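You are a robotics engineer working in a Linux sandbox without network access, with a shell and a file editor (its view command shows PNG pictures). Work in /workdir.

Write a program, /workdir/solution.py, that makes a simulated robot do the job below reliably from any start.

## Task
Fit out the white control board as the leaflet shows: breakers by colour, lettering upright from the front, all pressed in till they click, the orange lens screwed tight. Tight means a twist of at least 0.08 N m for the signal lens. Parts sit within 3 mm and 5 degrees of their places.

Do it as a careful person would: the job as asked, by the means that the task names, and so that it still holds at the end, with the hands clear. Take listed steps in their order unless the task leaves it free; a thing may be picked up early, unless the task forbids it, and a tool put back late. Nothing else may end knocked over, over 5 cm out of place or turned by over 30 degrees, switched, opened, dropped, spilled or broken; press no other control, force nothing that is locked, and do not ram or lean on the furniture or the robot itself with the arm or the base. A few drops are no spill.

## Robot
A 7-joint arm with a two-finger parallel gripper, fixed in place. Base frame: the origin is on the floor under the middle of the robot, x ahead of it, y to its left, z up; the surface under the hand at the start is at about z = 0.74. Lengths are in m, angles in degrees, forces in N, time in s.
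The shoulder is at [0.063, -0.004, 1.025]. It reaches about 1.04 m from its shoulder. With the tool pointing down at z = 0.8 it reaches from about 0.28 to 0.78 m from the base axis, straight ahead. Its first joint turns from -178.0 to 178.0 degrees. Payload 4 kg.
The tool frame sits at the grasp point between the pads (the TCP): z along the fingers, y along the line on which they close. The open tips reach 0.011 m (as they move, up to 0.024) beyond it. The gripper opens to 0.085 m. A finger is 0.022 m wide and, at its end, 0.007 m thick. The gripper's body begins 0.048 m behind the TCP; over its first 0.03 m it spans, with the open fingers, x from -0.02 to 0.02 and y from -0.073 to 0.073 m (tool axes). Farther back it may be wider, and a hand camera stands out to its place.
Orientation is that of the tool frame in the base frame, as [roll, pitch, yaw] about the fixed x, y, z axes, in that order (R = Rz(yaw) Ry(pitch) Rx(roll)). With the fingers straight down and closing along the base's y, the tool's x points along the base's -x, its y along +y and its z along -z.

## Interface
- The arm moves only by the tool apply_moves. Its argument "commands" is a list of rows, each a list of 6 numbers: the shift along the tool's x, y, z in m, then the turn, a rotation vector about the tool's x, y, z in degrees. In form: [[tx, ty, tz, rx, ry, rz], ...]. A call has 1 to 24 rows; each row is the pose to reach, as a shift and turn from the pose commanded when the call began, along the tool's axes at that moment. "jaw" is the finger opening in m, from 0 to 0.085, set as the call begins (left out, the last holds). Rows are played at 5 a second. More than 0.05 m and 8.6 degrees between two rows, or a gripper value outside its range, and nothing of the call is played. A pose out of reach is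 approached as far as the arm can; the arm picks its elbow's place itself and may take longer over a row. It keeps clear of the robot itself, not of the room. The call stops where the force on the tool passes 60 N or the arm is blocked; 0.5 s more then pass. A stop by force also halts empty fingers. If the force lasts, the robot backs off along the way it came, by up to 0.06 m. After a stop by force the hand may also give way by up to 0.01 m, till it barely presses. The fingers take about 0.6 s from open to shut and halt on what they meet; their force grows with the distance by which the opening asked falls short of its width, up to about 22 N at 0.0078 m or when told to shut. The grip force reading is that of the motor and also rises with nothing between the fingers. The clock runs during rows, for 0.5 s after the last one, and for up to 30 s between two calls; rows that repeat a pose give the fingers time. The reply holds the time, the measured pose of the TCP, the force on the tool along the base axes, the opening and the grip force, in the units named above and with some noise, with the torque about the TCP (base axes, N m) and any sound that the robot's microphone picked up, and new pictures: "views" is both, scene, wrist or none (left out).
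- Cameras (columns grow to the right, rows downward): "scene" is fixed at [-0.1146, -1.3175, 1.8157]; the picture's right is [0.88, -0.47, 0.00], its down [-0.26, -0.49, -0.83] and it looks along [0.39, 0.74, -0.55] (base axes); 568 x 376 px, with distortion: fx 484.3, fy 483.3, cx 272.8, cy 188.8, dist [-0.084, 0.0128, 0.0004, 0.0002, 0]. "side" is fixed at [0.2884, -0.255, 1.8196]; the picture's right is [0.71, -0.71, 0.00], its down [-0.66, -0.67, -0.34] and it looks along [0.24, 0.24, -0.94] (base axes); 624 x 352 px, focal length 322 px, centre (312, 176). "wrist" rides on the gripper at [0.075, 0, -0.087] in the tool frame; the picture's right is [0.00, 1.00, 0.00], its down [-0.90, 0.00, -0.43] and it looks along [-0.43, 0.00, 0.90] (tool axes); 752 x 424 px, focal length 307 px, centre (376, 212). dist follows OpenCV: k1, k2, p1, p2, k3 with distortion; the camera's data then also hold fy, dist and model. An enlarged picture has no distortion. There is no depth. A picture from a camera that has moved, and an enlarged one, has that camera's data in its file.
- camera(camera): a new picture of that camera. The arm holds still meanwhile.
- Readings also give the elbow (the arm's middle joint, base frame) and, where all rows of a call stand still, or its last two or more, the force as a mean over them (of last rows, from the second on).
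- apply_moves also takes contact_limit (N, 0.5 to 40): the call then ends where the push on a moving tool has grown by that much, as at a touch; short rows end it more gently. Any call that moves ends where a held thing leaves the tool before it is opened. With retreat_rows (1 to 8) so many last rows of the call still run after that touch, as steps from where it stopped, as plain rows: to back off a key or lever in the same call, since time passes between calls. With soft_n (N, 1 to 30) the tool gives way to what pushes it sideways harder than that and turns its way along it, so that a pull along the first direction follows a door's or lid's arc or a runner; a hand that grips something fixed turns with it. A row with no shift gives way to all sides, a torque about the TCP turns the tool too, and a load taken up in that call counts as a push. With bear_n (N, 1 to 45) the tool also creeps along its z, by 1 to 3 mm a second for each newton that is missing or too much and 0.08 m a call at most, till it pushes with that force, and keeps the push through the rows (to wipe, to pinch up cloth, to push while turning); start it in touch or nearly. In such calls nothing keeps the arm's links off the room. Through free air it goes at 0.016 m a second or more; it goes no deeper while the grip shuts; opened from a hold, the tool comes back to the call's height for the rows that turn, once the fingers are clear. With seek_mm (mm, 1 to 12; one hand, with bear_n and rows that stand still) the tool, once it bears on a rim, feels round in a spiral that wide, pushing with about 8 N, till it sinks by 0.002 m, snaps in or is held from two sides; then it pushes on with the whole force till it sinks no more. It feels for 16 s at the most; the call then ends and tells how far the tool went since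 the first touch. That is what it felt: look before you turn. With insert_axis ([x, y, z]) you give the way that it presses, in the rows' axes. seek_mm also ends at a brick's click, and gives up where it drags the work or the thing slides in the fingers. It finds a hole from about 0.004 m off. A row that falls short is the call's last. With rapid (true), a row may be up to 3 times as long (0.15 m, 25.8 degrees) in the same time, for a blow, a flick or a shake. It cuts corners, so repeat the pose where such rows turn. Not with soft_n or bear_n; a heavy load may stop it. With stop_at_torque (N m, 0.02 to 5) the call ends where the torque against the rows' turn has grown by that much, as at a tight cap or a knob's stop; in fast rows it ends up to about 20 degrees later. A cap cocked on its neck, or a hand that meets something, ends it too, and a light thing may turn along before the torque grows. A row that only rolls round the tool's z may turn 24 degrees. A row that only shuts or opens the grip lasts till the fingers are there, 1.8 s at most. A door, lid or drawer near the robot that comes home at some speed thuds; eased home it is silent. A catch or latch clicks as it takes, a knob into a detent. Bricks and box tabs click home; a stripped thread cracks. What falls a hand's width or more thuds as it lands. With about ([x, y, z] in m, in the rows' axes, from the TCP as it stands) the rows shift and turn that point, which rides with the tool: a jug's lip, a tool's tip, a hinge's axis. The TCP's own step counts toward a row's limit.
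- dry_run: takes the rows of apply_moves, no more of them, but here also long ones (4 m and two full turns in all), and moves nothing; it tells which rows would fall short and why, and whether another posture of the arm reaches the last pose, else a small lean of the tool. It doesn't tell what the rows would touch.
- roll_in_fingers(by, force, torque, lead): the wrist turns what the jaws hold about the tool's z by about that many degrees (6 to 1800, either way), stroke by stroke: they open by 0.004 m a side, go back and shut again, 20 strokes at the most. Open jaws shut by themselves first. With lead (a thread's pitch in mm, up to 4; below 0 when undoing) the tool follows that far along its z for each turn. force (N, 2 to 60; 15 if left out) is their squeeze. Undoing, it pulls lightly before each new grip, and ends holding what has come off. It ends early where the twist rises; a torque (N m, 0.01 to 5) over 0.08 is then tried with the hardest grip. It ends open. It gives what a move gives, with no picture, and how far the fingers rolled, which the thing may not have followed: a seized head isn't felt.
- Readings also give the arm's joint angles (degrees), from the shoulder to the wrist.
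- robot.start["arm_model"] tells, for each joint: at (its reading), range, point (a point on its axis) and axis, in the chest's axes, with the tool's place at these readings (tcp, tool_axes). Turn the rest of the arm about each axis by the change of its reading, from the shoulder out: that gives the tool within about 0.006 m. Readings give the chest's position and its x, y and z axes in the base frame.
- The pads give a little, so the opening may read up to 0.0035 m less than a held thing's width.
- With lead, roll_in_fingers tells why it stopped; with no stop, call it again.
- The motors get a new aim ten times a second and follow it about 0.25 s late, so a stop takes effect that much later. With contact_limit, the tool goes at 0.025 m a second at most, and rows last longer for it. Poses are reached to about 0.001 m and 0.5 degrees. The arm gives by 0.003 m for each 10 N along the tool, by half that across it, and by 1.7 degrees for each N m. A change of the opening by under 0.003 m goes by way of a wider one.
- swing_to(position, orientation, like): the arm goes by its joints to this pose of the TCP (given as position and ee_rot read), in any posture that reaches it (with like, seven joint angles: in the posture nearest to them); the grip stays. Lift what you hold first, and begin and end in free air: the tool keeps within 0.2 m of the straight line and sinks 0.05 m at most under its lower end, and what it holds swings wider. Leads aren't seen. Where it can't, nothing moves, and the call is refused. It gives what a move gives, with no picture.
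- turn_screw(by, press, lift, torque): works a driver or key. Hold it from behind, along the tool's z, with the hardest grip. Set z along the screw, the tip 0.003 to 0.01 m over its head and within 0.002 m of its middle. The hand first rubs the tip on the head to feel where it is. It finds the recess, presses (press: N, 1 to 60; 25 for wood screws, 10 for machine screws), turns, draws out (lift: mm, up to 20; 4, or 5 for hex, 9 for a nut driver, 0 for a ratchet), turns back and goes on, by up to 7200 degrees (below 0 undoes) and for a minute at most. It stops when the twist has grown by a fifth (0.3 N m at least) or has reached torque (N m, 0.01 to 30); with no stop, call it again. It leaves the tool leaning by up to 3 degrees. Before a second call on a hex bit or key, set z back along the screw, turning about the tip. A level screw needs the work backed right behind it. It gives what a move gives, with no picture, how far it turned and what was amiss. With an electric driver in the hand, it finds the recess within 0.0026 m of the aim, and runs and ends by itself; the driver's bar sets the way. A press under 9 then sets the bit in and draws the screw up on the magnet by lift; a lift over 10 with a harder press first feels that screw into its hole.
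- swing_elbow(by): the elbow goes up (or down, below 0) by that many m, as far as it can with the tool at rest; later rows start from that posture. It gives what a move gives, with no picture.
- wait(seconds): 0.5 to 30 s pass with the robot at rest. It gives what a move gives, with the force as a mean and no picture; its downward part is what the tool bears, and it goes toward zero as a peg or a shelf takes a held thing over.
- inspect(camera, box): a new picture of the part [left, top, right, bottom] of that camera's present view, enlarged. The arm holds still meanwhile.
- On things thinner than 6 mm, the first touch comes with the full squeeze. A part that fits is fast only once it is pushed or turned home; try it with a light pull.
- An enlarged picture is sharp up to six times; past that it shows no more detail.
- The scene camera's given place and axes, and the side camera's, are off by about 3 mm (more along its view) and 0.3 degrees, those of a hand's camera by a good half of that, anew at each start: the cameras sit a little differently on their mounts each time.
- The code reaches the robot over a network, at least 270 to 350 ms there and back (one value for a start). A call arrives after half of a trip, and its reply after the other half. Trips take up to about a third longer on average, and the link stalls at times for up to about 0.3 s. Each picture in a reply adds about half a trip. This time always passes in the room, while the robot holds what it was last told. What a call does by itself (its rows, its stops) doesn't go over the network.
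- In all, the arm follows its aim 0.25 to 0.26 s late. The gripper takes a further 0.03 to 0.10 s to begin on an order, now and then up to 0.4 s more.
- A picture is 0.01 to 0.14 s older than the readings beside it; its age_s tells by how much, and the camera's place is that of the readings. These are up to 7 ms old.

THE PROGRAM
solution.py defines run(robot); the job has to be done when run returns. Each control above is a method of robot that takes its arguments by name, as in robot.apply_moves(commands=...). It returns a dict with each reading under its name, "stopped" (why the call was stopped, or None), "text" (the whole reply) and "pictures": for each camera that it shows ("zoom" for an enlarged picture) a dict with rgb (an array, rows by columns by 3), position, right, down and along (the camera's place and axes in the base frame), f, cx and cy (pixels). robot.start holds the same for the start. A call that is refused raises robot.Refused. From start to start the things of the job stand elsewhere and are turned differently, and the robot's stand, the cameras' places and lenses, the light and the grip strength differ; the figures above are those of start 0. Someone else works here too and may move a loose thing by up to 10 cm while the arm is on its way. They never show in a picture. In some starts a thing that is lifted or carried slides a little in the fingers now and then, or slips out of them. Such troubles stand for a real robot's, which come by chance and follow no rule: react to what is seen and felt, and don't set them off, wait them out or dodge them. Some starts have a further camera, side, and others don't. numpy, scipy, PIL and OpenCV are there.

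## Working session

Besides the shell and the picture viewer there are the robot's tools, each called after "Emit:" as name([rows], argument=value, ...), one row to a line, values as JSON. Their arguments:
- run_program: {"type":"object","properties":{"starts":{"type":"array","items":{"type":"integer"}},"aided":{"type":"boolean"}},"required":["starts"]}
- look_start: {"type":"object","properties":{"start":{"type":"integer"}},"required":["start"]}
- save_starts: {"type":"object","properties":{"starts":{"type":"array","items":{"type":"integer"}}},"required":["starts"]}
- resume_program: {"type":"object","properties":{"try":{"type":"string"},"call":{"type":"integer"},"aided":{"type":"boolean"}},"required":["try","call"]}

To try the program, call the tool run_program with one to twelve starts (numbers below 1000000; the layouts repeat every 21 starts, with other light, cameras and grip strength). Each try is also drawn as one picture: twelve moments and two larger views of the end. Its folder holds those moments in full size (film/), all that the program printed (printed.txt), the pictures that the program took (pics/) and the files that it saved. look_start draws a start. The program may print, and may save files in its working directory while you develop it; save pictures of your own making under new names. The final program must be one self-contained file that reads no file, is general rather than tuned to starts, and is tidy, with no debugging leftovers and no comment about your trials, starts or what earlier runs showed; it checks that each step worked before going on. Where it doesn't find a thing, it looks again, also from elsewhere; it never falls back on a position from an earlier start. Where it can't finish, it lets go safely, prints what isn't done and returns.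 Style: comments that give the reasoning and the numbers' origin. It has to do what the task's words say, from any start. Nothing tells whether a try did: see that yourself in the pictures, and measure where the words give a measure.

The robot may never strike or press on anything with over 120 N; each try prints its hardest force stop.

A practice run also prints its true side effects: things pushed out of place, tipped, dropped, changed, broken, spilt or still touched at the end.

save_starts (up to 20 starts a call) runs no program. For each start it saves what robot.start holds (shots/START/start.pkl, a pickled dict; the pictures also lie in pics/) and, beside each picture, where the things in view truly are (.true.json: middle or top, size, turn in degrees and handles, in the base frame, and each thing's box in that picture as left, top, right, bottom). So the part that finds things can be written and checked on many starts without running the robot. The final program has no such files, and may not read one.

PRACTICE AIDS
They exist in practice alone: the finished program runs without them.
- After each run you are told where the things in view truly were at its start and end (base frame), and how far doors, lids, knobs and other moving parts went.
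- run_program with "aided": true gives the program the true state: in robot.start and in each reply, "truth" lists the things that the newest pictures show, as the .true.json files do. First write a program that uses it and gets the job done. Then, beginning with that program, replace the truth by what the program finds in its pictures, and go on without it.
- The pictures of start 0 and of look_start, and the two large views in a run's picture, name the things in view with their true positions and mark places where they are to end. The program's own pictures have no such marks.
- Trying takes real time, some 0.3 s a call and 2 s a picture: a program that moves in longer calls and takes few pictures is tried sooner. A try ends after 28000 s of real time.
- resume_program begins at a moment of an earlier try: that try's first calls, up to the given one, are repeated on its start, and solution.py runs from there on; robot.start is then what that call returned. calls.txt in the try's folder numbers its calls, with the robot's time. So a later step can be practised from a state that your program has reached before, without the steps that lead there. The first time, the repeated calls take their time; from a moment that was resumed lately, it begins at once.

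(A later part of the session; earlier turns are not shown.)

```bash
cd /workdir; cat src/e_parts.py
```

```text
# --------------------------------------------------------- the loose parts

# The 24 ways to lay a box on one of its faces with its edges along the axes.
BOX_TURNS = np.round(Rotation.create_group('O').as_matrix())
# Upright, on a long side, on an end, and the same three turned over.
SIDES = turn([(0, 0, 0), (90, 0, 0), (0, 90, 0), (180, 0, 0), (-90, 0, 0), (0, -90, 0)])


def evidence(model, poses, scenes):
    """For each pose: how much better the pictures are explained with the part
    there than without it, and how well its colours fit (0 to 1).
    A scene is a view with the surfaces that it would show without the part."""
    poses = poses.astype(np.float32)
    spots = np.c_[model.spots, np.ones(len(model.spots), np.float32)].T
    gain, fitting, seen = np.zeros((3, len(poses)))
    for view, labels in scenes:
        p = ((view.matrix.astype(np.float32) @ poses).reshape(-1, 4) @ spots).reshape(len(poses), 3, -1)
        depth = np.maximum(p[:, 2], 1)
        u, v = (p[:, 0] / depth + 0.5).astype(np.int32), (p[:, 1] / depth + 0.5).astype(np.int32)
        inside = (u > 0) & (u < view.size[0]) & (v > 0) & (v < view.size[1])
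        index = np.where(inside, v * view.size[0] + u, 0)
        eye = place(inverse(poses), view.eye[None])[:, 0].astype(np.float32)
        facing = (eye @ model.normals.T - np.sum(model.spots * model.normals, 1)) / length(eye)[:, None]
        label, code = labels.ravel()[index], view.codes.ravel()[index]
        weight = np.maximum(facing, 0) * model.weights * (inside & (label != HIDDEN))
        fit = LIKELIHOOD[model.spot_colours, code]
        # The scenery counts a little less, so that a wrong colour always costs.
        better = fit - 0.7 * LIKELIHOOD[label, code]
        # The black fittings may well stand in front of the part.
        better = np.where(label == COLOUR['black'], np.maximum(better, -1), better)
        gain += np.sum(weight * better, 1)
        fitting += np.sum(weight * (fit > -3), 1)
        seen += weight.sum(1)
    return gain, fitting / np.maximum(seen, 1)


def climb(poses, score, rng, steps, axes=np.eye(3)):
    """Random search from many poses at once, with steps of about the given six
    sizes along the axes. Each keeps its best variant, the steps shrink, and the
    worse half drops out."""
    values = score(poses)
    for count, scale in ((16, 1.0), (8, 0.6), (4, 0.35), (2, 0.18)):
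        order = np.argsort(-values)[:count]
        poses, values = poses[order], values[order]
        for _ in range(np.count_nonzero(steps) // 2 + 1):
            moves = rng.normal(size=(len(poses), 200 // count, 6)) * scale * steps
            moves *= rng.random(moves.shape) < 0.6
            tried = pose(turn(moves[..., 3:] @ axes.T) @ poses[:, None, :3, :3],
                         poses[:, None, :3, 3] + moves[..., :3] @ axes.T)
            marks = score(tried.reshape(-1, 4, 4)).reshape(len(poses), -1)
            rows, best = np.arange(len(poses)), marks.argmax(1)
            gains = marks[rows, best] > values
            poses[gains], values[gains] = tried[rows, best][gains], marks[rows, best][gains]
    return poses[values.argmax()], values.max()


def firm(*sigmas):
    """Information matrix of a pose known to these three mm and three degrees."""
    return np.diag(1 / np.array(sigmas, float) ** 2)


def refine(model, prior, firmness, views, blockers, reaches=(4, 3, 2, 1.5, 1, 1)):
    """Fit a pose to the edges in the views, sought within the given reaches (mm).
    Returns the pose and the share of outline points that lie on an edge."""
    T = prior
    agreeing = np.zeros(0)
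    for reach in reaches:
        away = np.r_[T[:3, 3] - prior[:3, 3], turn_vector(T[:3, :3] @ prior[:3, :3].T)]
        normal, pull, agreeing = firmness.copy(), -firmness @ away, np.zeros(0)
        for view in views:
            points, slope, offset, weight, agrees = edge_terms(view, model.pieces, T, reach, blockers, 2)
            J = motion_columns(points, slope, T[:3, 3])
            normal += 0.2 * (J.T * weight) @ J
            pull += 0.2 * (J.T * weight) @ offset
            agreeing = np.r_[agreeing, agrees]
        T = nudged(T, np.linalg.solve(normal, pull))
    return T, (np.mean(agreeing > 0.3) if len(agreeing) > 12 else 0.0)


class Part:
    def __init__(self, model, T, views):
        self.model, self.pose, self.views = model, T, views
        self.seat, self.stops = None, 0

    def boxes(self):
        return self.model.boxes.at(self.pose)

    @property
    def centre(self):
        return self.pose[:3, 3]


class World:
    """What is known of the bench: the board, the leaflet and the parts."""

    def __init__(self, board, leaflet):
        self.board, self.leaflet, self.parts = board, leaflet, []
        table = Boxes(pose(p=(0, 0, TABLE_TOP - 50)), (900, 900, 50))
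        self.fixed = (table + Boxes.round(FIXTURES)).at(board) + leaflet
        self.rng = np.random.default_rng(0)

    def loose(self):
        return [part for part in self.parts if not part.seat]

    def obstacles(self, *but):
        return sum((part.boxes() for part in self.parts if part not in but), self.fixed)

    def floor(self, points):
        """Height of the flat surface under each point."""
        local = place(inverse(self.board), points)
        level = np.full(points.shape[:-1], TABLE_TOP)
        for piece in (WOOD, PLATE, LANDMARKS[-1]):
            over = np.all(np.abs(local[..., :2] - piece.centre[:2]) < piece.half[:2], -1)
            level[over] = piece.centre[2] + piece.half[2]
        return level + self.board[2, 3]

    def headroom(self, model, poses):
        """How far a part in each pose is above resting on something flat."""
        feet = model.cloud[::3] if model.is_round else np.vstack(model.boxes.corners())
        points = place(poses, feet)
        return (points[..., 2] - self.floor(points)).min(-1)

    def scenes(self, views, but=None):
        """The views, each with the pixels of the known parts marked as hidden."""
        scenes = [(view, view.scenery.copy()) for view in views]
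        for part in self.parts:
            if part is not but:
                grown = place(part.pose, CORNERS * (part.model.half + 1) if not part.model.is_round
                              else part.model.cloud * 1.1)
                for view, labels in scenes:
                    view.fill(labels, grown, HIDDEN)
                    view.fill(labels, place(part.pose, part.model.pieces[-1].cloud), HIDDEN)
        return scenes

    @staticmethod
    def best_views(views, point, count):
        """The nearest views that show a point."""
        showing = [view for view in views if view.shows(view.project(point)[0], 6)]
        return sorted(showing, key=lambda view: view.project(point)[1] / view.f)[:count]

    def blobs(self, colour, views):
        """Patches of a colour that nothing known explains: (view, pixel, point)."""
        found = []
        for view, labels in self.scenes(views):
            fit = LIKELIHOOD[colour][view.codes]
            mask = (fit > -2.5) & (fit > LIKELIHOOD[labels, view.codes] + 1.5) & (labels < HIDDEN)
            _, _, stats, middles = cv2.connectedComponentsWithStats(mask.astype(np.uint8))
            for area, uv in zip(stats[1:, cv2.CC_STAT_AREA], middles[1:]):
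                point = view.on_level(uv, self.board[2, 3] + 10)
                scale = view.project(point)[1] / view.f
                # Half a dot of a controller is the least that is worth a try.
                least = 12 if colour == COLOUR['red'] else 60
                if area >= 4 and area * scale ** 2 > least:
                    found.append((area / scale, view, uv, point))
        return [entry[1:] for entry in sorted(found, key=lambda entry: -entry[0])]

    def rest(self, model, poses, eye):
        """The poses slid along the line of sight till they touch the bench."""
        for _ in range(2):
            sight = poses[..., :3, 3] - eye
            poses = shifted(poses, sight * (self.headroom(model, poses) / -sight[..., 2])[..., None])
        return poses

    def guesses(self, model, colour, view, uv, count=1500):
        """Poses at any turn in which some spot of that colour falls on the pixel."""
        rng = self.rng
        upright = rng.random(count) < (0.3 if model in BREAKERS else 0.7)
        laid = np.where(upright[:, None, None], np.eye(3), BOX_TURNS[rng.integers(24, size=count)])
        tips = rng.normal(size=(count, 3)) * [1, 1, 0] * rng.choice([0, 8, 25], (count, 1))
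        R = turn(tips) @ about(EZ, rng.uniform(0, 360, count)) @ laid
        spots = model.spots[model.spot_colours == colour]
        arm = (R @ spots[rng.integers(len(spots), size=count), :, None])[..., 0]
        return self.rest(model, pose(R, view.on_level(uv, self.board[2, 3] + 10) - arm), view.eye)

    def scorer(self, model, scenes):
        area = model.weights.sum() / 4 * len(scenes)

        def score(poses):
            gap = self.headroom(model, poses)
            # Nothing sinks into the bench, little rests above it, and few
            # parts end up on their heads.
            doubt = (0.1 * np.maximum(-gap - 2, 0) + 0.02 * np.maximum(gap - 2, 0)
                     + 0.5 * (poses[:, 2, 2] < (-0.5 if model in BREAKERS else 0.5)))
            return evidence(model, poses, scenes)[0] / area - doubt
        return score

    def tilted(self, model, T, eye):
        """Stances at the tilt of T: with the lowest corner on the bench and, if
        it seems too high for that, lying on something else."""
        loose = firm(5, 5, 5, 8, 8, 8)
        corners = model.boxes.at(T).corners().reshape(-1, 3)
        lowest = corners[(corners[:, 2] - self.floor(corners)).argmin()]
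        touch = motion_columns(lowest[None], EZ[None], T[:3, 3])
        return ([(self.rest(model, T, eye), loose + touch.T @ touch, 0.0)]
                + [(T, loose, -0.15)] * bool(self.headroom(model, T) > 3))

    def stances(self, model, poses, score, eye):
        """Ways in which the part may rest, found from some rough poses, as
        (pose, firmness, credit). The less freedom, the more credit."""
        loose, _ = climb(poses, score, self.rng, np.array([4, 4, 4, 12, 12, 12]))
        # A box has nearly the same outline when turned over, so try that too.
        flips = self.rest(model, loose @ pose(BOX_TURNS), eye)
        loose, best = climb(np.r_[loose[None], flips], score, self.rng, np.array([2, 2, 2, 6, 6, 6]))
        found = self.tilted(model, loose, eye) + self.tilted(model, poses[score(poses).argmax()], eye)
        yaws = about(EZ, np.arange(0, 360, 7.5))
        for side in SIDES[:3 if len(model.twins) > 1 else None]:
            flats = self.rest(model, pose(yaws @ side, loose[:3, 3]), eye)
            if side[2, 2] > 0.5 or score(flats).max() > best - 1:
                flat, _ = climb(flats, score, self.rng, np.array([3, 3, 0, 0, 0, 6]))
                # The lens can't stay tilted, though its outline hardly shows that.
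                found.append((self.rest(model, flat, eye), firm(5, 5, 0.3, 0.2, 0.2, 8),
                              0.6 if model.is_round else 0.25))
        for spot in self.board @ BREAKER_SPOTS if model in BREAKERS else ():
            if length(spot[:3, 3] - loose[:3, 3]) < 15:
                found.append((spot, firm(0.4, 0.4, 0.3, 0.5, 0.5, 1), 0.45))
        return found

    def fit(self, model, poses, views, but=None):
        """The best fit that can be reached from some rough poses:
        (merit, part), or None if it doesn't look like such a part."""
        scenes, eye = self.scenes(views, but), views[0].eye
        score, obstacles = self.scorer(model, scenes), self.obstacles(but)

        def judge(rough, firmness, credit):
            T, share = refine(model, rough, firmness, views, obstacles.near(rough[:3, 3], 90))
            return score(T[None])[0] + 2 * share + credit, share, T, credit

        results = [judge(*stance) for stance in self.stances(model, poses, score, eye)]
        merit, share, T, credit = max(results, key=lambda result: result[0])
        if 0.25 < share < 0.65 and merit > 1:
            # A poor outline often means that the tilt is wrong.
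            rocked = T @ pose(turn([(a, 0, 0) for a in (-30, -12, 12, 30)] + [(0, -12, 0), (0, 12, 0)]))
            results += [judge(*self.tilted(model, rough, eye)[0]) for rough in rocked]
            merit, share, T, credit = max(results, key=lambda result: result[0])
        colours = evidence(model, T[None], scenes)[1][0]
        self.last = (merit, share, colours, credit); self.all = results
        return (merit, Part(model, T, views)) if share > 0.4 and colours > 0.5 else None

    def missing(self, model):
        return (sum(seat.model is model for seat in SEATS)
                - sum(part.model is model for part in self.parts))

    def search(self, model, views, colour=None):
        """Add parts of this kind that the views show and that aren't known yet."""
        colour = model.key if colour is None else colour
        while self.missing(model):
            tried, fits = [], []
            for view, uv, point in self.blobs(colour, views):
                claimed = any(length(point - part.centre) < length(model.half) for _, part in fits)
                if claimed or any(length(point - other) < 15 for other in tried) or len(tried) > 11:
                    continue
                tried.append(point)
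                result = self.fit(model, self.guesses(model, colour, view, uv),
                                  self.best_views(views, point, 3) or [view])
                fits += [result] if result else []
            taken = []
            for _, part in sorted(fits, key=lambda result: -result[0]):
                apart = all(length(part.centre - other.centre) > 2.5 * model.half.min() for other in taken)
                if apart and self.missing(model):
                    taken.append(part)
                    self.parts.append(part)
            if not taken:
                return

    def agreement(self, part, T, view):
        """How well one view bears out a part in a pose: the evidence for it and
        the share of its outline that is on an edge. None if too little shows."""
        blockers = self.obstacles(part).near(T[:3, 3], 90)
        points = place(T, part.model.spots[part.model.normals @ T[2, :3] > 0.3])
        if np.mean(view.shows(view.project(points)[0]) & ~blockers.hide(view.eye, points, 0.5)) < 0.5:
            return None
        _, share = refine(part.model, T, firm(0.7, 0.7, 0.7, 1, 1, 1), [view], blockers, (1.5, 1))
        return self.scorer(part.model, self.scenes([view], part))(T[None])[0], share

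    def refit(self, part, view):
        """Fit a part again with a new view. The earlier views help with the depth,
        unless the new one contradicts them. False if it isn't there."""
        best = -np.inf
        for views, credit in (([view] + part.views[:2], 0.3), ([view], 0.0))[not part.views:]:
            result = self.fit(part.model, part.pose[None], views, part)
            marks = result and self.agreement(part, result[1].pose, view)
            if marks and marks[0] > 0 and marks[1] > 0.35 and marks[0] + 2 * marks[1] + credit > best:
                best, found = marks[0] + 2 * marks[1] + credit, result[1]
                if marks[1] > 0.7:
                    break
        if np.isfinite(best):
            part.pose, part.views = found.pose, found.views
        return np.isfinite(best)

    def review(self, view, but=None):
        """Follow up loose parts that are no longer where they were seen."""
        for part in self.loose():
            marks = part is not but and length(part.centre - view.eye) < 450 \
                and self.agreement(part, part.pose, view)
            if marks and (marks[0] < 0.3 or marks[1] < 0.25) and not self.refit(part, view) and marks[0] < 0.3:
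                self.parts.remove(part)

    def search_all(self, views):
        for model in KINDS:
            self.search(model, views)


# Big parts first, since their ports and the lens share the breakers' colours.
KINDS = (COMPUTER, RADIO, REGULATOR, LENS, CONTROLLER) + BREAKERS
```

```bash
cd /workdir; cat src/f_plan.py
```

```text
# ---------------------------------------------------------------- planning

# Room beside the part for each finger: when picking, in tight spots, letting go.
WIDE_GAP, NARROW_GAP, RELEASE_GAP = 7.0, 3.0, 3.5
# From this far back along the fingers, the camera looks straight at the part.
STAND_OFF = 90.0


class Grips:
    """Ways to hold a part: the tool's pose in the part's frame, the width
    between the pads, and a cost that grows as the hold gets less sure."""

    def __init__(self, poses, widths, costs):
        self.poses = np.reshape(poses, (-1, 4, 4))
        self.widths, self.costs = np.ravel(widths), np.ravel(costs)


def face_points(model, axis):
    """The flat of a side face in 2 mm cells; on the lens, a strip up its wall."""
    half, middle = ((6, 0, 12), (0, 0, -6)) if model.is_round else (model.half - 1, np.zeros(3))
    lines = [[0.0] if i == axis else np.arange(1 - half[i], half[i], 2) for i in range(3)]
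    return np.array(list(itertools.product(*lines))) + middle


def all_grips(model):
    """Across every pair of faces that fits the jaws, from every side in steps of
    7.5 degrees, at every offset and depth that leaves enough on the pads."""
    poses, widths, costs = [], [], []
    step = 3 if model.half.max() < 20 else 7
    offsets, depths = np.meshgrid(step * np.arange(-4, 5), np.arange(7.0, 28, 2))
    offsets, depths = offsets.ravel(), depths.ravel()
    for axis, sign in itertools.product((1,) if model.is_round else range(3), (1, -1)):
        width, y = 2 * model.half[axis], sign * np.eye(3)[axis]
        if width > 85 - 2 * WIDE_GAP or (sign < 0 and axis < 2 and len(model.twins) > 1):
            continue
        # Boxes are steered best by their long sides; breakers by their ends,
        # which also keeps the fingers away from their neighbours.
        awkward = 0.0 if axis == (0 if model in BREAKERS else 1) else 1.0
        face = face_points(model, axis)
        for z in about(y, np.arange(0, 360, 7.5)) @ (EX if axis == 2 else -EZ):
            x = np.cross(y, z)
            across, along = face @ x, face @ z
            tips = along.min() - 2 + depths
            on_pad = (np.abs(across - offsets[:, None]) < 11) & (along < tips[:, None])
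            area = 4.0 * on_pad.sum(1)
            lever = length(on_pad @ face[:, :2] * 4 / np.maximum(area, 1)[:, None])
            good = area >= 48
            tcp = np.outer(offsets, x) + np.outer(tips - finger_tip(width), z)
            poses.append(pose(np.c_[x, y, z], tcp[good]))
            widths += [width] * good.sum()
            costs += list(250 / area[good] + lever[good] / 12 + np.abs(offsets[good]) / 20 + awkward)
    return Grips(np.vstack(poses), widths, costs)


GRIPS = {model: all_grips(model) for model in KINDS}


def rolled(tools, widths, part, angle):
    """Tools turned so that one finger rises, about the lower edge of the part
    under the other. That brings the wrist nearer when the jaws point at the robot."""
    y = unit(tools[:, :3, 1] * [1, 1, 0])
    edge = part - np.sign(angle) * y * widths[:, None] / 2
    return turned(tools, about(np.cross(y, EZ), angle), edge)


class Site:
    """A pose of a part, where it lies (no seat) or where it is to go, with the
    tool's pose and a cost for every grip and twin. Collisions, being slow to work
    out, are added to the cost only for grips that are in the running.
    With slack, a part already in the hand may use up the margins."""

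    def __init__(self, model, T, grips, obstacles, seat=None, slack=0.0):
        self.grips, self.picking, self.slack = grips, seat is None, slack
        self.obstacles = obstacles.near(T[:3, 3], 330)
        self.tools = (T @ model.twins)[:, None] @ grips.poses
        self.costs = np.full(self.tools.shape[:2], np.inf)
        self.gaps = np.full(self.costs.shape, WIDE_GAP if self.picking else RELEASE_GAP)
        self.checked = np.zeros(len(grips.poses), bool)
        foot = np.r_[T[:2, 3], (model.cloud @ T[2, :3]).min() + T[2, 3]]
        rise = self.tools[..., 2, :]
        tips = rise[..., 3] + finger_tip(grips.widths) * rise[..., 2] - 11 * np.abs(rise[..., 0])
        # Leaning by more than 62 degrees, the wrist would lie on the bench.
        twin, grip = np.nonzero((rise[..., 2] < -0.47) & (np.abs(rise[..., 1]) < 0.75)
                                & (tips > foot[2] + (seat.rim - seat.foot if seat else 0) + 1 - slack))
        # Lean and roll do most harm where a part has to be threaded into something.
        easy = self.picking or seat.kind == 'bench'
        most_roll = 12 if easy else 9 if seat.kind == 'frame' else 0
        for angle in [0] + [side * size for size in (3, 5, 7, 9, 12) if size <= most_roll for side in (1, -1)]:
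            tools = self.tools[twin, grip]
            if angle:
                tools = rolled(tools, grips.widths[grip], foot, angle)
            stretch = np.maximum(length(wrist_of(tools)), length(wrist_of(shifted(tools, 20 * EZ))))
            good = stretch <= REACH + 3 * slack
            good[good] = reachable(tools[good], 3 * slack)
            done, tools = (twin[good], grip[good]), tools[good]
            bend, roll = wrist_joints(tools)
            self.tools[done] = tools
            self.costs[done] = ((angle_between(tools[:, :3, 2], -EZ) / (40 if easy else 24)) ** 2
                                + (2 + abs(angle) / 3) * (angle != 0) * (1 if easy else 2)
                                + np.abs(roll) / 400 + np.maximum(np.abs(roll) - 135, 0) / 30
                                + np.maximum(bend - 95, 0) / 13 + np.maximum(stretch[good] - 705, 0) / 20)
            # A degree of roll gains 5.4 mm at the most.
            left = ~good & (stretch > REACH) & (stretch < REACH + 5.4 * (most_roll + abs(angle)))
            twin, grip = twin[left], grip[left]
            if not len(twin):
                break

    def crowding(self, tools, width, gap):
        """The cost of how near the hand comes to things, on its way in and out too."""
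        hand = finger_boxes(width) + hand_boxes(width + 2 * gap)
        room = self.obstacles.clearance(hand, tools)
        way = [shifted(tools, up * EZ) for up in (15, 35, 60)]
        if self.picking:
            way += [tools @ pose(p=-back * EZ) for back in (20, 50, STAND_OFF)]
        for passing in way:
            free = room > 1 - self.slack
            room[free] = np.minimum(room[free], self.obstacles.clearance(hand, within_reach(passing[free])))
        return np.where(room > 1 - self.slack, 2.5 * np.maximum(1 - room / 6, 0) ** 2, np.inf)

    def check(self, indices):
        wanted = np.zeros_like(self.checked)
        wanted[indices] = True
        wanted &= ~self.checked
        self.checked |= wanted
        for width in np.unique(self.grips.widths[wanted]):
            these = np.nonzero(np.isfinite(self.costs) & wanted & (self.grips.widths == width))
            cost = self.crowding(self.tools[these], width, WIDE_GAP if self.picking else RELEASE_GAP)
            if self.picking:
                tight = np.nonzero(cost > 1.5)[0]
                narrow = self.crowding(self.tools[these][tight], width, NARROW_GAP) + 1.5
                better = tight[narrow < cost[tight]]
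                self.gaps[these[0][better], these[1][better]] = NARROW_GAP
                cost[tight] = np.minimum(cost[tight], narrow)
            self.costs[these] += cost


class Move:
    """The cheapest grip that serves both at the start and at the end. Its cost
    is infinite if there is none under the limit."""

    def __init__(self, part, seat, start, end, limit=np.inf):
        self.part, self.seat = part, seat
        while True:
            totals = start.grips.costs + start.costs.min(0) + end.costs.min(0)
            totals[totals >= limit] = np.inf
            order = np.argsort(totals)[:120]
            best, self.cost = order[0], totals[order[0]]
            if not self or (start.checked[best] and end.checked[best]):
                break
            for site in (start, end):
                site.check(order[np.isfinite(totals[order])])
        self.own_cost = self.cost
        twin = start.costs[:, best].argmin()
        self.tool, self.grip = start.tools[twin, best], start.grips.poses[best]
        self.width = start.grips.widths[best]
        self.opening = self.width + 2 * start.gaps[twin, best]

    def __bool__(self):
        return bool(np.isfinite(self.cost))


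class Planner:
    """Chooses the next move: straight to the seat where that is easy, else by way
    of a stop to change the grip, else a neighbour out of the way."""

    # A plain move costs about 2, and one that costs under 9 is still easy.
    PLAIN, EASY, REGRIP = 2.0, 9.0, 2.5

    def __init__(self, world):
        self.world = world

    def lying(self, part, *ignored):
        return Site(part.model, part.pose, GRIPS[part.model], self.world.obstacles(part, *ignored))

    def arriving(self, seat, *ignored, grips=None, slack=0.0):
        return Site(seat.model, self.world.board @ seat.pose, grips or GRIPS[seat.model],
                    self.world.obstacles(*ignored), seat, slack)

    def touching(self, model, T, *but, gap=1.0):
        """The loose parts that a part in that pose would come so near to."""
        return [other for other in self.world.loose() if other not in but
                and other.boxes().clearance(model.boxes, T[None], gap)[0] < gap]

    def carried(self, part):
        """The parts that lean or lie on this one: they touch it, and are more
        askew or well above it."""
        def askew(T):
            return np.degrees(np.arccos(min(np.abs(T[2, :3]).max(), 1)))

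        return [other for other in self.touching(part.model, part.pose, part, gap=2.5)
                if askew(other.pose) > max(askew(part.pose), 20) and other.model in BREAKERS
                or other.centre[2] > part.centre[2] + 15 and askew(other.pose) > 5]

    def free_holders(self, model, near, *but):
        seats = holder_seats(model) if model in BREAKERS else []
        poses = [self.world.board @ seat.pose for seat in seats]
        return [(seat, length(T[:3, 3] - near) / 400) for seat, T in zip(seats, poses)
                if not self.touching(model, T, *but, gap=4)]

    def stops(self, model, near, *but):
        """Free places to set a part down in, as (seat, cost), the cheapest first:
        empty holders, the wood beside the plate, the table in front of it."""
        spots = np.array([(x, side * y, WOOD_TOP) for x in (10, 50, 90, 130)
                          for y in (240, 290, 340) for side in (1, -1)]
                         + [(x, y, TABLE_TOP) for x in (-170, -210) for y in range(-300, 301, 100)])
        points = place(self.world.board, spots)
        others = sum((part.boxes() for part in self.world.parts if part not in but), Boxes())
        marks = np.r_[others.corners().reshape(-1, 3), others.poses[:, :3, 3]]
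        room = length((points[:, None] - marks)[..., :2]).min(1, initial=999)
        costs = np.maximum(70 - room, 0) / 15 + length(points - near) / 400
        costs[(room < length(model.half[:2]) + 15) | (length(points[:, :2]) < 380)] = np.inf
        found = self.free_holders(model, near, *but)
        for index in np.argsort(costs)[:3]:
            x, y, z = spots[index]
            for side in SIDES[:(2 if model.is_round else 4) if len(model.twins) > 1 else None]:
                upright, level = side[2, 2] > 0.5, abs(side[2, 2]) > 0.5
                # Tall ways to stand are shaky, a breaker's blade most of all; the lens rolls.
                shaky = 1.5 * max(np.ptp(model.cloud @ side[2]) / (2 * model.half.min()) - 1.3, 0)
                shaky += 9 * (model in BREAKERS and upright) + 6 * (model.is_round and not upright)
                found += [(Seat('bench', model, x, y, z, z, about(EZ, yaw) @ side), costs[index] + shaky)
                          for yaw in range(0, 360 // len(model.twins) if level else 360, 30)]
        return sorted((entry for entry in found if np.isfinite(entry[1])), key=lambda entry: entry[1])

    def by_a_stop(self, part, start, ends, limit):
        """The first leg of the cheapest way by a stop to one of the ends, which
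        are (site, further cost). It bears the cost of the whole way."""
        best = None
        for stop, cost in self.stops(part.model, part.centre, part):
            cost += self.REGRIP
            if cost + 2 * self.PLAIN > limit:
                break
            first = Move(part, stop, start, self.arriving(stop, part), limit - cost - self.PLAIN)
            if first:
                first.cost += cost
                again = self.lying(Part(part.model, self.world.board @ stop.pose, []), part)
                first.cost += min(Move(part, stop, again, end, limit - first.cost - more).cost + more
                                  for end, more in ends)
                if first:
                    best, limit = first, first.cost
        return best

    def way(self, part, seat):
        """The best first move that gets this part on its way to the seat, or None."""
        start, end = self.lying(part), self.arriving(seat, part)
        direct = Move(part, seat, start, end)
        # Each stop that the part has made raises the bar for another.
        limit = direct.cost - 3 * part.stops
        if limit < self.EASY:
            return direct
        if not Move(part, seat, start, start):
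            return None
        move = self.by_a_stop(part, start, [(end, 0.0)], limit) or direct
        if not move:
            # Between its neighbours a breaker goes in only from above, so one
            # that lies badly is first turned round and then stood in a holder.
            holders = sorted(self.free_holders(part.model, part.centre, part), key=lambda entry: entry[1])
            ends = [(self.arriving(holder, part), cost) for holder, cost in holders[::3]]
            move = ends and self.by_a_stop(part, start, ends, np.inf)
        return move

    def aside(self, part):
        """The cheapest move that takes a part to a free place, or None."""
        start, best, limit = self.lying(part), None, np.inf
        if not Move(part, None, start, start):
            return None
        for stop, cost in self.stops(part.model, part.centre):
            # A breaker left lying would have to be stood up later.
            cost += 6 * (part.model in BREAKERS and stop.kind == 'bench')
            move = cost + self.PLAIN < limit and Move(part, stop, start, self.arriving(stop, part), limit - cost)
            if move:
                best, limit = move, move.cost + cost
        return best

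    def adjust(self, move):
        """The same move with the newest poses, by the best grip near the one
        planned. It fails if that has become much worse."""
        part = move.part
        start = self.lying(part)
        finite = np.isfinite(start.costs)
        away = inverse(move.tool) @ start.tools[finite]
        turn_away = np.degrees(np.arccos(np.clip((np.trace(away[:, :3, :3], axis1=1, axis2=2) - 1) / 2, -1, 1)))
        start.costs[finite] += np.where((length(away[:, :3, 3]) < 20) & (turn_away < 16), 0, np.inf)
        return Move(part, move.seat, start, self.arriving(move.seat, part), move.own_cost + 3)

    def next_move(self, seat):
        parts = [part for part in self.world.loose() if part.model is seat.model]
        home = self.world.board @ seat.pose
        blockers = self.touching(seat.model, home)
        if not blockers:
            # Parts that stand straight and clear of others go first.
            parts.sort(key=lambda part: (part.stops == 0, round(1 - part.pose[2, 2], 2)
                                         + length(part.centre - home[:3, 3]) / 1000))
            for part in parts:
                move = not self.carried(part) and self.way(part, seat)
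                if move:
                    return move
            blockers = [other for part in parts for other in self.carried(part)]
            for gap, (model, T) in itertools.product((12, 45), [(p.model, p.pose) for p in parts] + [(seat.model, home)]):
                blockers += self.touching(model, T, *parts, *blockers, gap=gap)
        for other in blockers:
            move = self.way(other, seat) if other in parts else self.aside(other)
            if move:
                return move
        for part in parts if not self.touching(seat.model, home) else ():
            move = self.way(part, seat)
            if move:
                return move
        raise Trouble('no grip reaches it')
```

```bash
cd /workdir; cat src/g_hand.py
```

```text
# ------------------------------------------------------------- the handling

# The held part is measured with its foot this far above the rim.
HOVER = 14.0
# The lens takes two turns of 3 mm from where it first sits on its thread.
# It is tightened to nearly twice the 0.08 N m asked: readings are noisy by 0.02.
THREAD_LEAD, THREAD_DEPTH, TIGHT = 3.0, 7.0, 0.15


class Hand:
    """Moves of the hand that know about the bench and about the part held."""

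    def __init__(self, arm, world, mount, tint):
        self.arm, self.world, self.mount, self.tint = arm, world, mount, tint
        self.planner = Planner(world)
        self.part = self.grip = self.width = None

    def view(self):
        """The picture that came with the last move."""
        arm = self.arm
        view = View(arm.reply['pictures']['wrist'], arm.pose, arm.opening, self.mount)
        view.settle(self.world.board, self.world.leaflet, self.tint)
        return view

    def held(self):
        """Where the part in the fingers is."""
        return self.arm.pose @ inverse(self.grip)

    def height(self, seat):
        """How far the lowest point of the part held is above its place in the seat."""
        return place(self.held(), self.part.model.cloud)[:, 2].min() - self.world.board[2, 3] - seat.foot

    def check_hold(self):
        """The pads give up to 3.5 mm; a part caught askew holds them further apart."""
        if self.part and not -4.5 < self.arm.opening - self.width < 2.5:
            raise Trouble('the fingers are %.0f mm apart, not %.0f' % (self.arm.opening, self.width))

    # Through the air

    def route(self, goal, opening):
        """Rows that go up, across above the tallest thing, and down; the way
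        across is drawn up and back as far as the leaflet demands."""
        arm, world = self.arm, self.world
        load = hand_boxes(max(opening, arm.opening))
        if self.part:
            load += self.part.model.boxes.at(inverse(self.grip))
        level = max([part.boxes().corners()[..., 2].max() for part in world.parts] + [world.board[2, 3] + 30])
        things = world.leaflet + Boxes(pose(p=(level - 50) * EZ), (2000, 2000, 50))
        ends = [within_reach(shifted(T, max(level + 14 - load.at(T).corners()[..., 2].min(), 0) * EZ))
                for T in (arm.aim, goal)]
        wanted = things.clearance(load, np.array(ends), 20).min() - 2
        best = (2.0, None)
        for up, back in sorted(itertools.product((0, 30, 80, 160, 280), (0, 50, 110, 200)), key=sum):
            vias = [within_reach(shifted(T, (-min(back, max(T[0, 3] - 400, 0)), 0, up))) for T in ends]
            stations, path = [ends[0]] + vias * bool(up or back) + [ends[1]], []
            for A, B in zip(stations, stations[1:]):
                path += list(within_reach(line(A, B, wrist_joints(A)[1])))
            path = np.array(path)
            halfway = pose(path[:, :3, :3], (path + np.r_[ends[0][None], path[:-1]])[:, :3, 3] / 2)
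            room = things.clearance(load, np.r_[path, halfway], 20).min()
            if room > best[0] and reachable(path, 8).all():
                best = (room, path)
                if room >= wanted:
                    break
        if best[1] is None:
            raise Trouble('no free way for the hand')
        # Rows cut corners, so the hand pauses where it turns from or to a plumb line.
        rise = list(line(arm.aim, ends[0])) + [ends[0]] if difference(arm.aim, ends[0])[0] > 1 else []
        fall = [ends[1]] + list(line(ends[1], goal)) if difference(ends[1], goal)[0] > 1 else []
        return rise + list(best[1]) + fall

    def travel(self, goal, jaw=None, picture=False):
        arm = self.arm
        goal = within_reach(goal)
        stopped = arm.play(self.route(goal, jaw or 0), hold=2, jaw=jaw, picture=picture)
        if stopped:
            raise Trouble(stopped)
        self.check_hold()
        if difference(arm.pose, goal)[0] > 8:
            raise Trouble('the hand did not get there')
        arm.take_bearing()

    def look_from(self, goal):
        self.travel(goal, jaw=85, picture=True)
        return self.view()

    def let_go(self):
        """Open a little, make sure of that, and only then rise."""
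        arm = self.arm
        opening = min(max(arm.opening, self.width or 0) + 2 * RELEASE_GAP, 85)
        for _ in range(3):
            arm.set_jaw(opening)
            if arm.opening > opening - 2.5:
                break
        self.part = None

    def rise(self, by=45.0):
        self.arm.move(within_reach(shifted(self.arm.aim, by * EZ)))

    # Picking

    def pick(self, move):
        """From the stand-off down to the part, feeling the way, and shut the fingers."""
        arm = self.arm
        stopped = arm.move(within_reach(move.tool @ pose(p=-50 * EZ)), step=20, jaw=move.opening)
        for back in (28, 0):
            if not stopped:
                arm.take_bearing()
                stopped = arm.move(within_reach(move.tool @ pose(p=-back * EZ)), step=4.5, contact_limit=6)
        if stopped and difference(arm.pose, move.tool)[0] > 2.5:
            short = difference(arm.pose, move.tool)[0]
            arm.move(within_reach(arm.aim @ pose(p=-25 * EZ)))
            raise Trouble('the fingers met something %.0f mm short of the grip' % short)
        # 8 mm short of the width is the full squeeze.
        arm.play([arm.aim], jaw=move.width - 12, picture=True)
        # The pads centre the part, so only a miss along them stays in the grip.
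        miss = (inverse(move.tool) @ arm.pose)[:3, 3] * [1, 0, 1]
        self.part, self.grip, self.width = move.part, move.grip @ pose(p=miss), move.width
        self.world.parts.remove(move.part)
        self.check_hold()

    def measure_hold(self):
        """Fit the held part to the last picture. The pads fix three of its six
        freedoms; the rest are as at the pick, unless it has clearly slid."""
        arm, model, view = self.arm, self.part.model, self.view()
        fingers = finger_boxes(arm.opening).at(arm.pose)
        labels = np.where(view.fingers > 0, np.uint8(COLOUR['black']), view.scenery)
        view.fingers[:] = 0
        area = model.weights.sum() / 4

        def score(poses):
            return evidence(model, poses, [(view, labels)])[0] / area

        axes = np.kron(np.eye(2), arm.pose[:3, :3])
        expected = self.held()
        kept, share = refine(model, expected, axes @ firm(0.5, 0.3, 0.5, 0.7, 1.2, 0.7) @ axes.T,
                             [view], fingers, (2, 1.5, 1, 0.7, 0.7))
        starts = [expected]
        if share < 0.6:
            starts.append(climb(expected[None], score, self.world.rng, np.array([5, 0, 5, 0, 15, 0]),
                                arm.pose[:3, :3])[0])
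        slid, slid_share = max((refine(model, T, axes @ firm(5, 0.5, 5, 1.2, 10, 1.2) @ axes.T,
                                       [view], fingers, (4, 3, 2, 1.5, 1, 0.7, 0.7)) for T in starts),
                               key=lambda result: result[1])
        self.dbg = (kept, share, slid, slid_share, expected)

    # Placing

    def home(self, seat):
        """The tool's pose that puts the part, as it is held, into the seat."""
        if seat.kind == 'socket':
            stroke = self.stroke(self.grip, seat.foot + THREAD_DEPTH)
            if not len(stroke):
                raise Trouble('it is held so that it cannot be turned')
            return shifted(stroke[0], -THREAD_DEPTH * EZ)
        site = self.planner.arriving(seat, grips=Grips(self.grip, self.width, 0), slack=1.5)
        site.check([0])
        costs = site.costs[:, 0] + [difference(T, self.arm.aim)[1] / 200 for T in site.tools[:, 0]]
        if np.isinf(costs.min()):
            raise Trouble('it is held so that the hand would be in the way')
        return site.tools[costs.argmin(), 0]

    def bring(self, seat):
        """Hover over the seat with the hold freshly measured; returns home."""
        home = self.home(seat)
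        for _ in range(3):
            self.travel(shifted(home, (seat.rim - seat.foot + HOVER) * EZ), picture=True)
            self.measure_hold()
            before, home = home, self.home(seat)
            shift, twist = difference(before, home)
            if shift < 6 and twist < 8:
                return home
        raise Trouble('it keeps moving in the fingers')

    def push(self, path, limit):
        """Go along the path till the push has grown to limit. True at a touch."""
        stopped = self.arm.play(path, contact_limit=limit)
        if stopped and 'force' not in stopped:
            raise Trouble(stopped)
        self.check_hold()
        return bool(stopped)

    def lower(self, seat, home, limit):
        """Line up just over the rim, then sink slowly: a stop comes 0.25 s late,
        which at 2 mm a row is 2.5 mm, or some 5 N more."""
        arm = self.arm
        for above in (9, 5.5, 3.5, 2.5, 1.5):
            if self.push(line(arm.aim, shifted(home, (seat.rim - seat.foot + above) * EZ), step=3), limit):
                return True
            arm.take_bearing()
            if above < 6 and length(arm.pose[:2, 3] - home[:2, 3]) < (2 if seat.kind == 'bench' else 0.35):
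                break
        return self.push(line(arm.aim, shifted(home, -7 * EZ), step=2), limit)

    def bear_down(self, limit):
        self.push(line(self.arm.aim, shifted(self.arm.aim, -14 * EZ), step=1.5), limit)

    def feel_in(self, force):
        """Let the robot feel round for the opening, pressing plumb."""
        arm = self.arm
        arm.play([arm.aim], hold=2, bear_n=force, seek_mm=3, insert_axis=(-arm.aim[2, :3]).tolist())
        arm.aim = arm.pose
        self.check_hold()

    def insert(self, seat):
        """Put the part into a frame, slot or holder. True if it clicked; False if
        it is in but didn't. Parts click at 4 to 5 N; a rim takes 15 N before the
        part tips in the fingers."""
        arm = self.arm
        for attempt in range(4):
            home = self.bring(seat)
            arm.sounds.clear()
            self.lower(seat, home, 4 if seat.kind == 'holder' else 8)
            if not arm.heard('snap') and self.height(seat) > 3 and attempt:
                self.feel_in(10)
            inside = self.height(seat) < 3
            if inside and not arm.heard('snap') and seat.kind != 'holder':
                self.bear_down(14)
            if inside or arm.heard('snap'):
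                return arm.heard('snap')
            print('  it stopped %.1f mm short; lifting it to measure again' % self.height(seat))
        raise Trouble('it does not go in')

    def set_down(self, seat, home):
        if not self.lower(seat, home, 3):
            self.bear_down(3)

    def put_back(self):
        """Set the part held down in a free place, as it is held. False if none serves."""
        arm, part = self.arm, self.part
        grips = Grips(self.grip, self.width, 0)
        best = (np.inf, None)
        for stop, cost in self.planner.stops(part.model, self.held()[:3, 3]):
            if stop.kind == 'bench' and cost < best[0]:
                site = self.planner.arriving(stop, grips=grips, slack=1.5)
                site.check([0])
                best = min(best, (cost + site.costs.min(), stop), key=lambda entry: entry[0])
        if best[1] is None:
            return False
        try:
            home = self.home(best[1])
            self.travel(shifted(home, 25 * EZ))
            self.set_down(best[1], home)
        except Trouble as trouble:
            print('  trouble:', trouble)
            return False
        self.let_go()
        part.pose, part.views = self.world.board @ best[1].pose, []
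        self.world.parts.append(part)
        self.rise()
        return True

    def press(self, part):
        """Press on the middle of a part with the shut fingertips till it clicks."""
        arm, model = self.arm, part.model
        top = place(part.pose, model.top * EZ[None])[0]
        outward = np.cross(-EZ, unit(top * [1, 1, 0]))
        heading = np.degrees(np.arctan2(part.pose[1, 0], part.pose[0, 0]))
        tools = np.array([pose(about(outward, lean) @ tool_down(heading + yaw), top) @ pose(p=-finger_tip(0) * EZ)
                          for lean in range(0, 31, 3) for yaw in (0, 180, 90, 270)])
        good = (reachable(shifted(tools, 15 * EZ)) & reachable(shifted(tools, -10 * EZ))
                & (self.world.obstacles(part).clearance(hand_boxes(0), shifted(tools, -2 * EZ)) > 1))
        if not good.any():
            raise Trouble('the fingertips cannot get at it')
        tool = tools[good.argmax()]
        self.travel(shifted(tool, 22 * EZ), jaw=0)
        arm.sounds.clear()
        self.push(line(arm.aim, shifted(tool, -16 * EZ), step=2), 18)
        proud = (arm.pose[:3, 3] + finger_tip(0) * arm.pose[:3, 2])[2] - 11 * abs(arm.pose[2, 0]) - top[2]
        self.rise(30)
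        return arm.heard('snap'), proud

    # Screwing

    def stroke(self, grip, foot):
        """The longest run of tool poses, 8 degrees apart and clockwise from above,
        that the hand can go through round the socket with that grip on the lens."""
        world = self.world
        lens = world.board @ pose(about(EZ, -np.arange(0, 360, 8.0)), (*SOCKET, foot - LENS.foot))
        tools = lens @ grip
        room = world.obstacles().clearance(hand_boxes(2 * (LENS.half[0] + RELEASE_GAP)), shifted(tools, -2 * EZ))
        good = (room > 1) & reachable(tools) & reachable(shifted(tools, 10 * EZ), 3)
        runs = [list(run) for ok, run in itertools.groupby(range(2 * len(good)), lambda i: good[i % len(good)]) if ok]
        return tools[np.array(max(runs, key=len, default=[]), int)[:len(good)] % len(good)]

    def regrip(self, foot):
        """Let go of the lens, wind the wrist back and grip it again, as upright as
        the arm's reach allows a stroke of 80 degrees."""
        arm, part = self.arm, self.part
        grips = [pose(about(EY, pitch) @ TOOL_DOWN, (0, 0, LENS.foot + 6.5 + 11 * np.sin(np.radians(abs(pitch)))))
                 @ pose(p=-finger_tip(self.width) * EZ) for size in range(0, 33, 4) for pitch in (size, -size)]
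        grip = next((grip for grip in grips if len(self.stroke(grip, foot)) > 10), None)
        if grip is None:
            raise Trouble('the hand has no room to turn it')
        stroke = self.stroke(grip, foot)
        self.let_go()
        if difference(grip, pose(about(EZ, lean_and_yaw(grip)[1] - lean_and_yaw(self.grip)[1])) @ self.grip)[1] < 5:
            # Leaning as before, the open fingers go back round the lens.
            here = np.argmin([difference(T, arm.aim)[1] for T in stroke])
            stopped = arm.play([T for A, B in zip([arm.aim, *stroke[here:0:-1]], stroke[here::-1])
                                for T in line(A, B)], hold=1)
        else:
            self.travel(shifted(stroke[0], 40 * EZ))
            stopped = arm.move(stroke[0], step=4, contact_limit=6)
        if stopped:
            raise Trouble(stopped)
        arm.set_jaw(self.width - 12)
        self.part, self.grip = part, grip
        self.check_hold()

    def twist(self):
        """The torque with which the lens resists being screwed on, about its axis."""
        arm = self.arm
        lever = (arm.pose[:3, 3] - place(self.world.board, np.array([[*SOCKET, 0]]))[0]) / 1000
        return arm.reply['moment'][2] + np.cross(lever, arm.force)[2]

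    def screw(self, seat):
        """Set the lens on its socket and turn it stroke by stroke till it is tight."""
        arm = self.arm
        axis = (self.world.board @ seat.pose)[:3, 3]
        for attempt in range(4):
            self.lower(seat, self.bring(seat), 3)
            if self.height(seat) < THREAD_DEPTH + 2.5:
                break
            print('  the lens stopped %.1f mm high; lifting it to measure again' % self.height(seat))
        else:
            raise Trouble('it does not go over the socket')
        total = 0.0
        while total < 1500:
            foot = seat.foot + self.height(seat)
            stroke = self.stroke(self.grip, foot)
            here = np.argmin([difference(T, arm.aim)[1] for T in stroke]) if len(stroke) else 0
            angles = 8.0 * np.arange(1, len(stroke) - here)
            if len(angles):
                # A millimetre of the arm's give keeps a light push on the thread.
                sink = np.outer(1.0 + THREAD_LEAD * angles / 360, EZ)
                path = shifted(turned(pose(arm.aim[:3, :3], np.r_[arm.aim[:2, 3], arm.pose[2, 3]]),
                                      about(EZ, -angles), axis), -sink)
                stopped = arm.play(path, stop_at_torque=TIGHT)
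                self.check_hold()
                total += angles[np.argmin([difference(T, arm.pose)[1] for T in path])]
                print('  turned', total, 'height %.1f' % self.height(seat), 'twist %.2f' % self.twist(), arm.force, stopped)
                if stopped:
                    if self.tighten(axis):
                        return
                    continue
            self.regrip(seat.foot + self.height(seat))
        raise Trouble('it does not come tight')

    def tighten(self, axis):
        """Turn on by single degrees. True once the twist holds at rest."""
        arm = self.arm
        for _ in range(8):
            arm.play([turned(arm.aim, about(EZ, -1.5), axis)], hold=2)
            self.check_hold()
            print('    twist %.3f' % self.twist(), arm.reply['moment'], arm.force, arm.sounds)
            if self.twist() > TIGHT:
                return True
        return False
```

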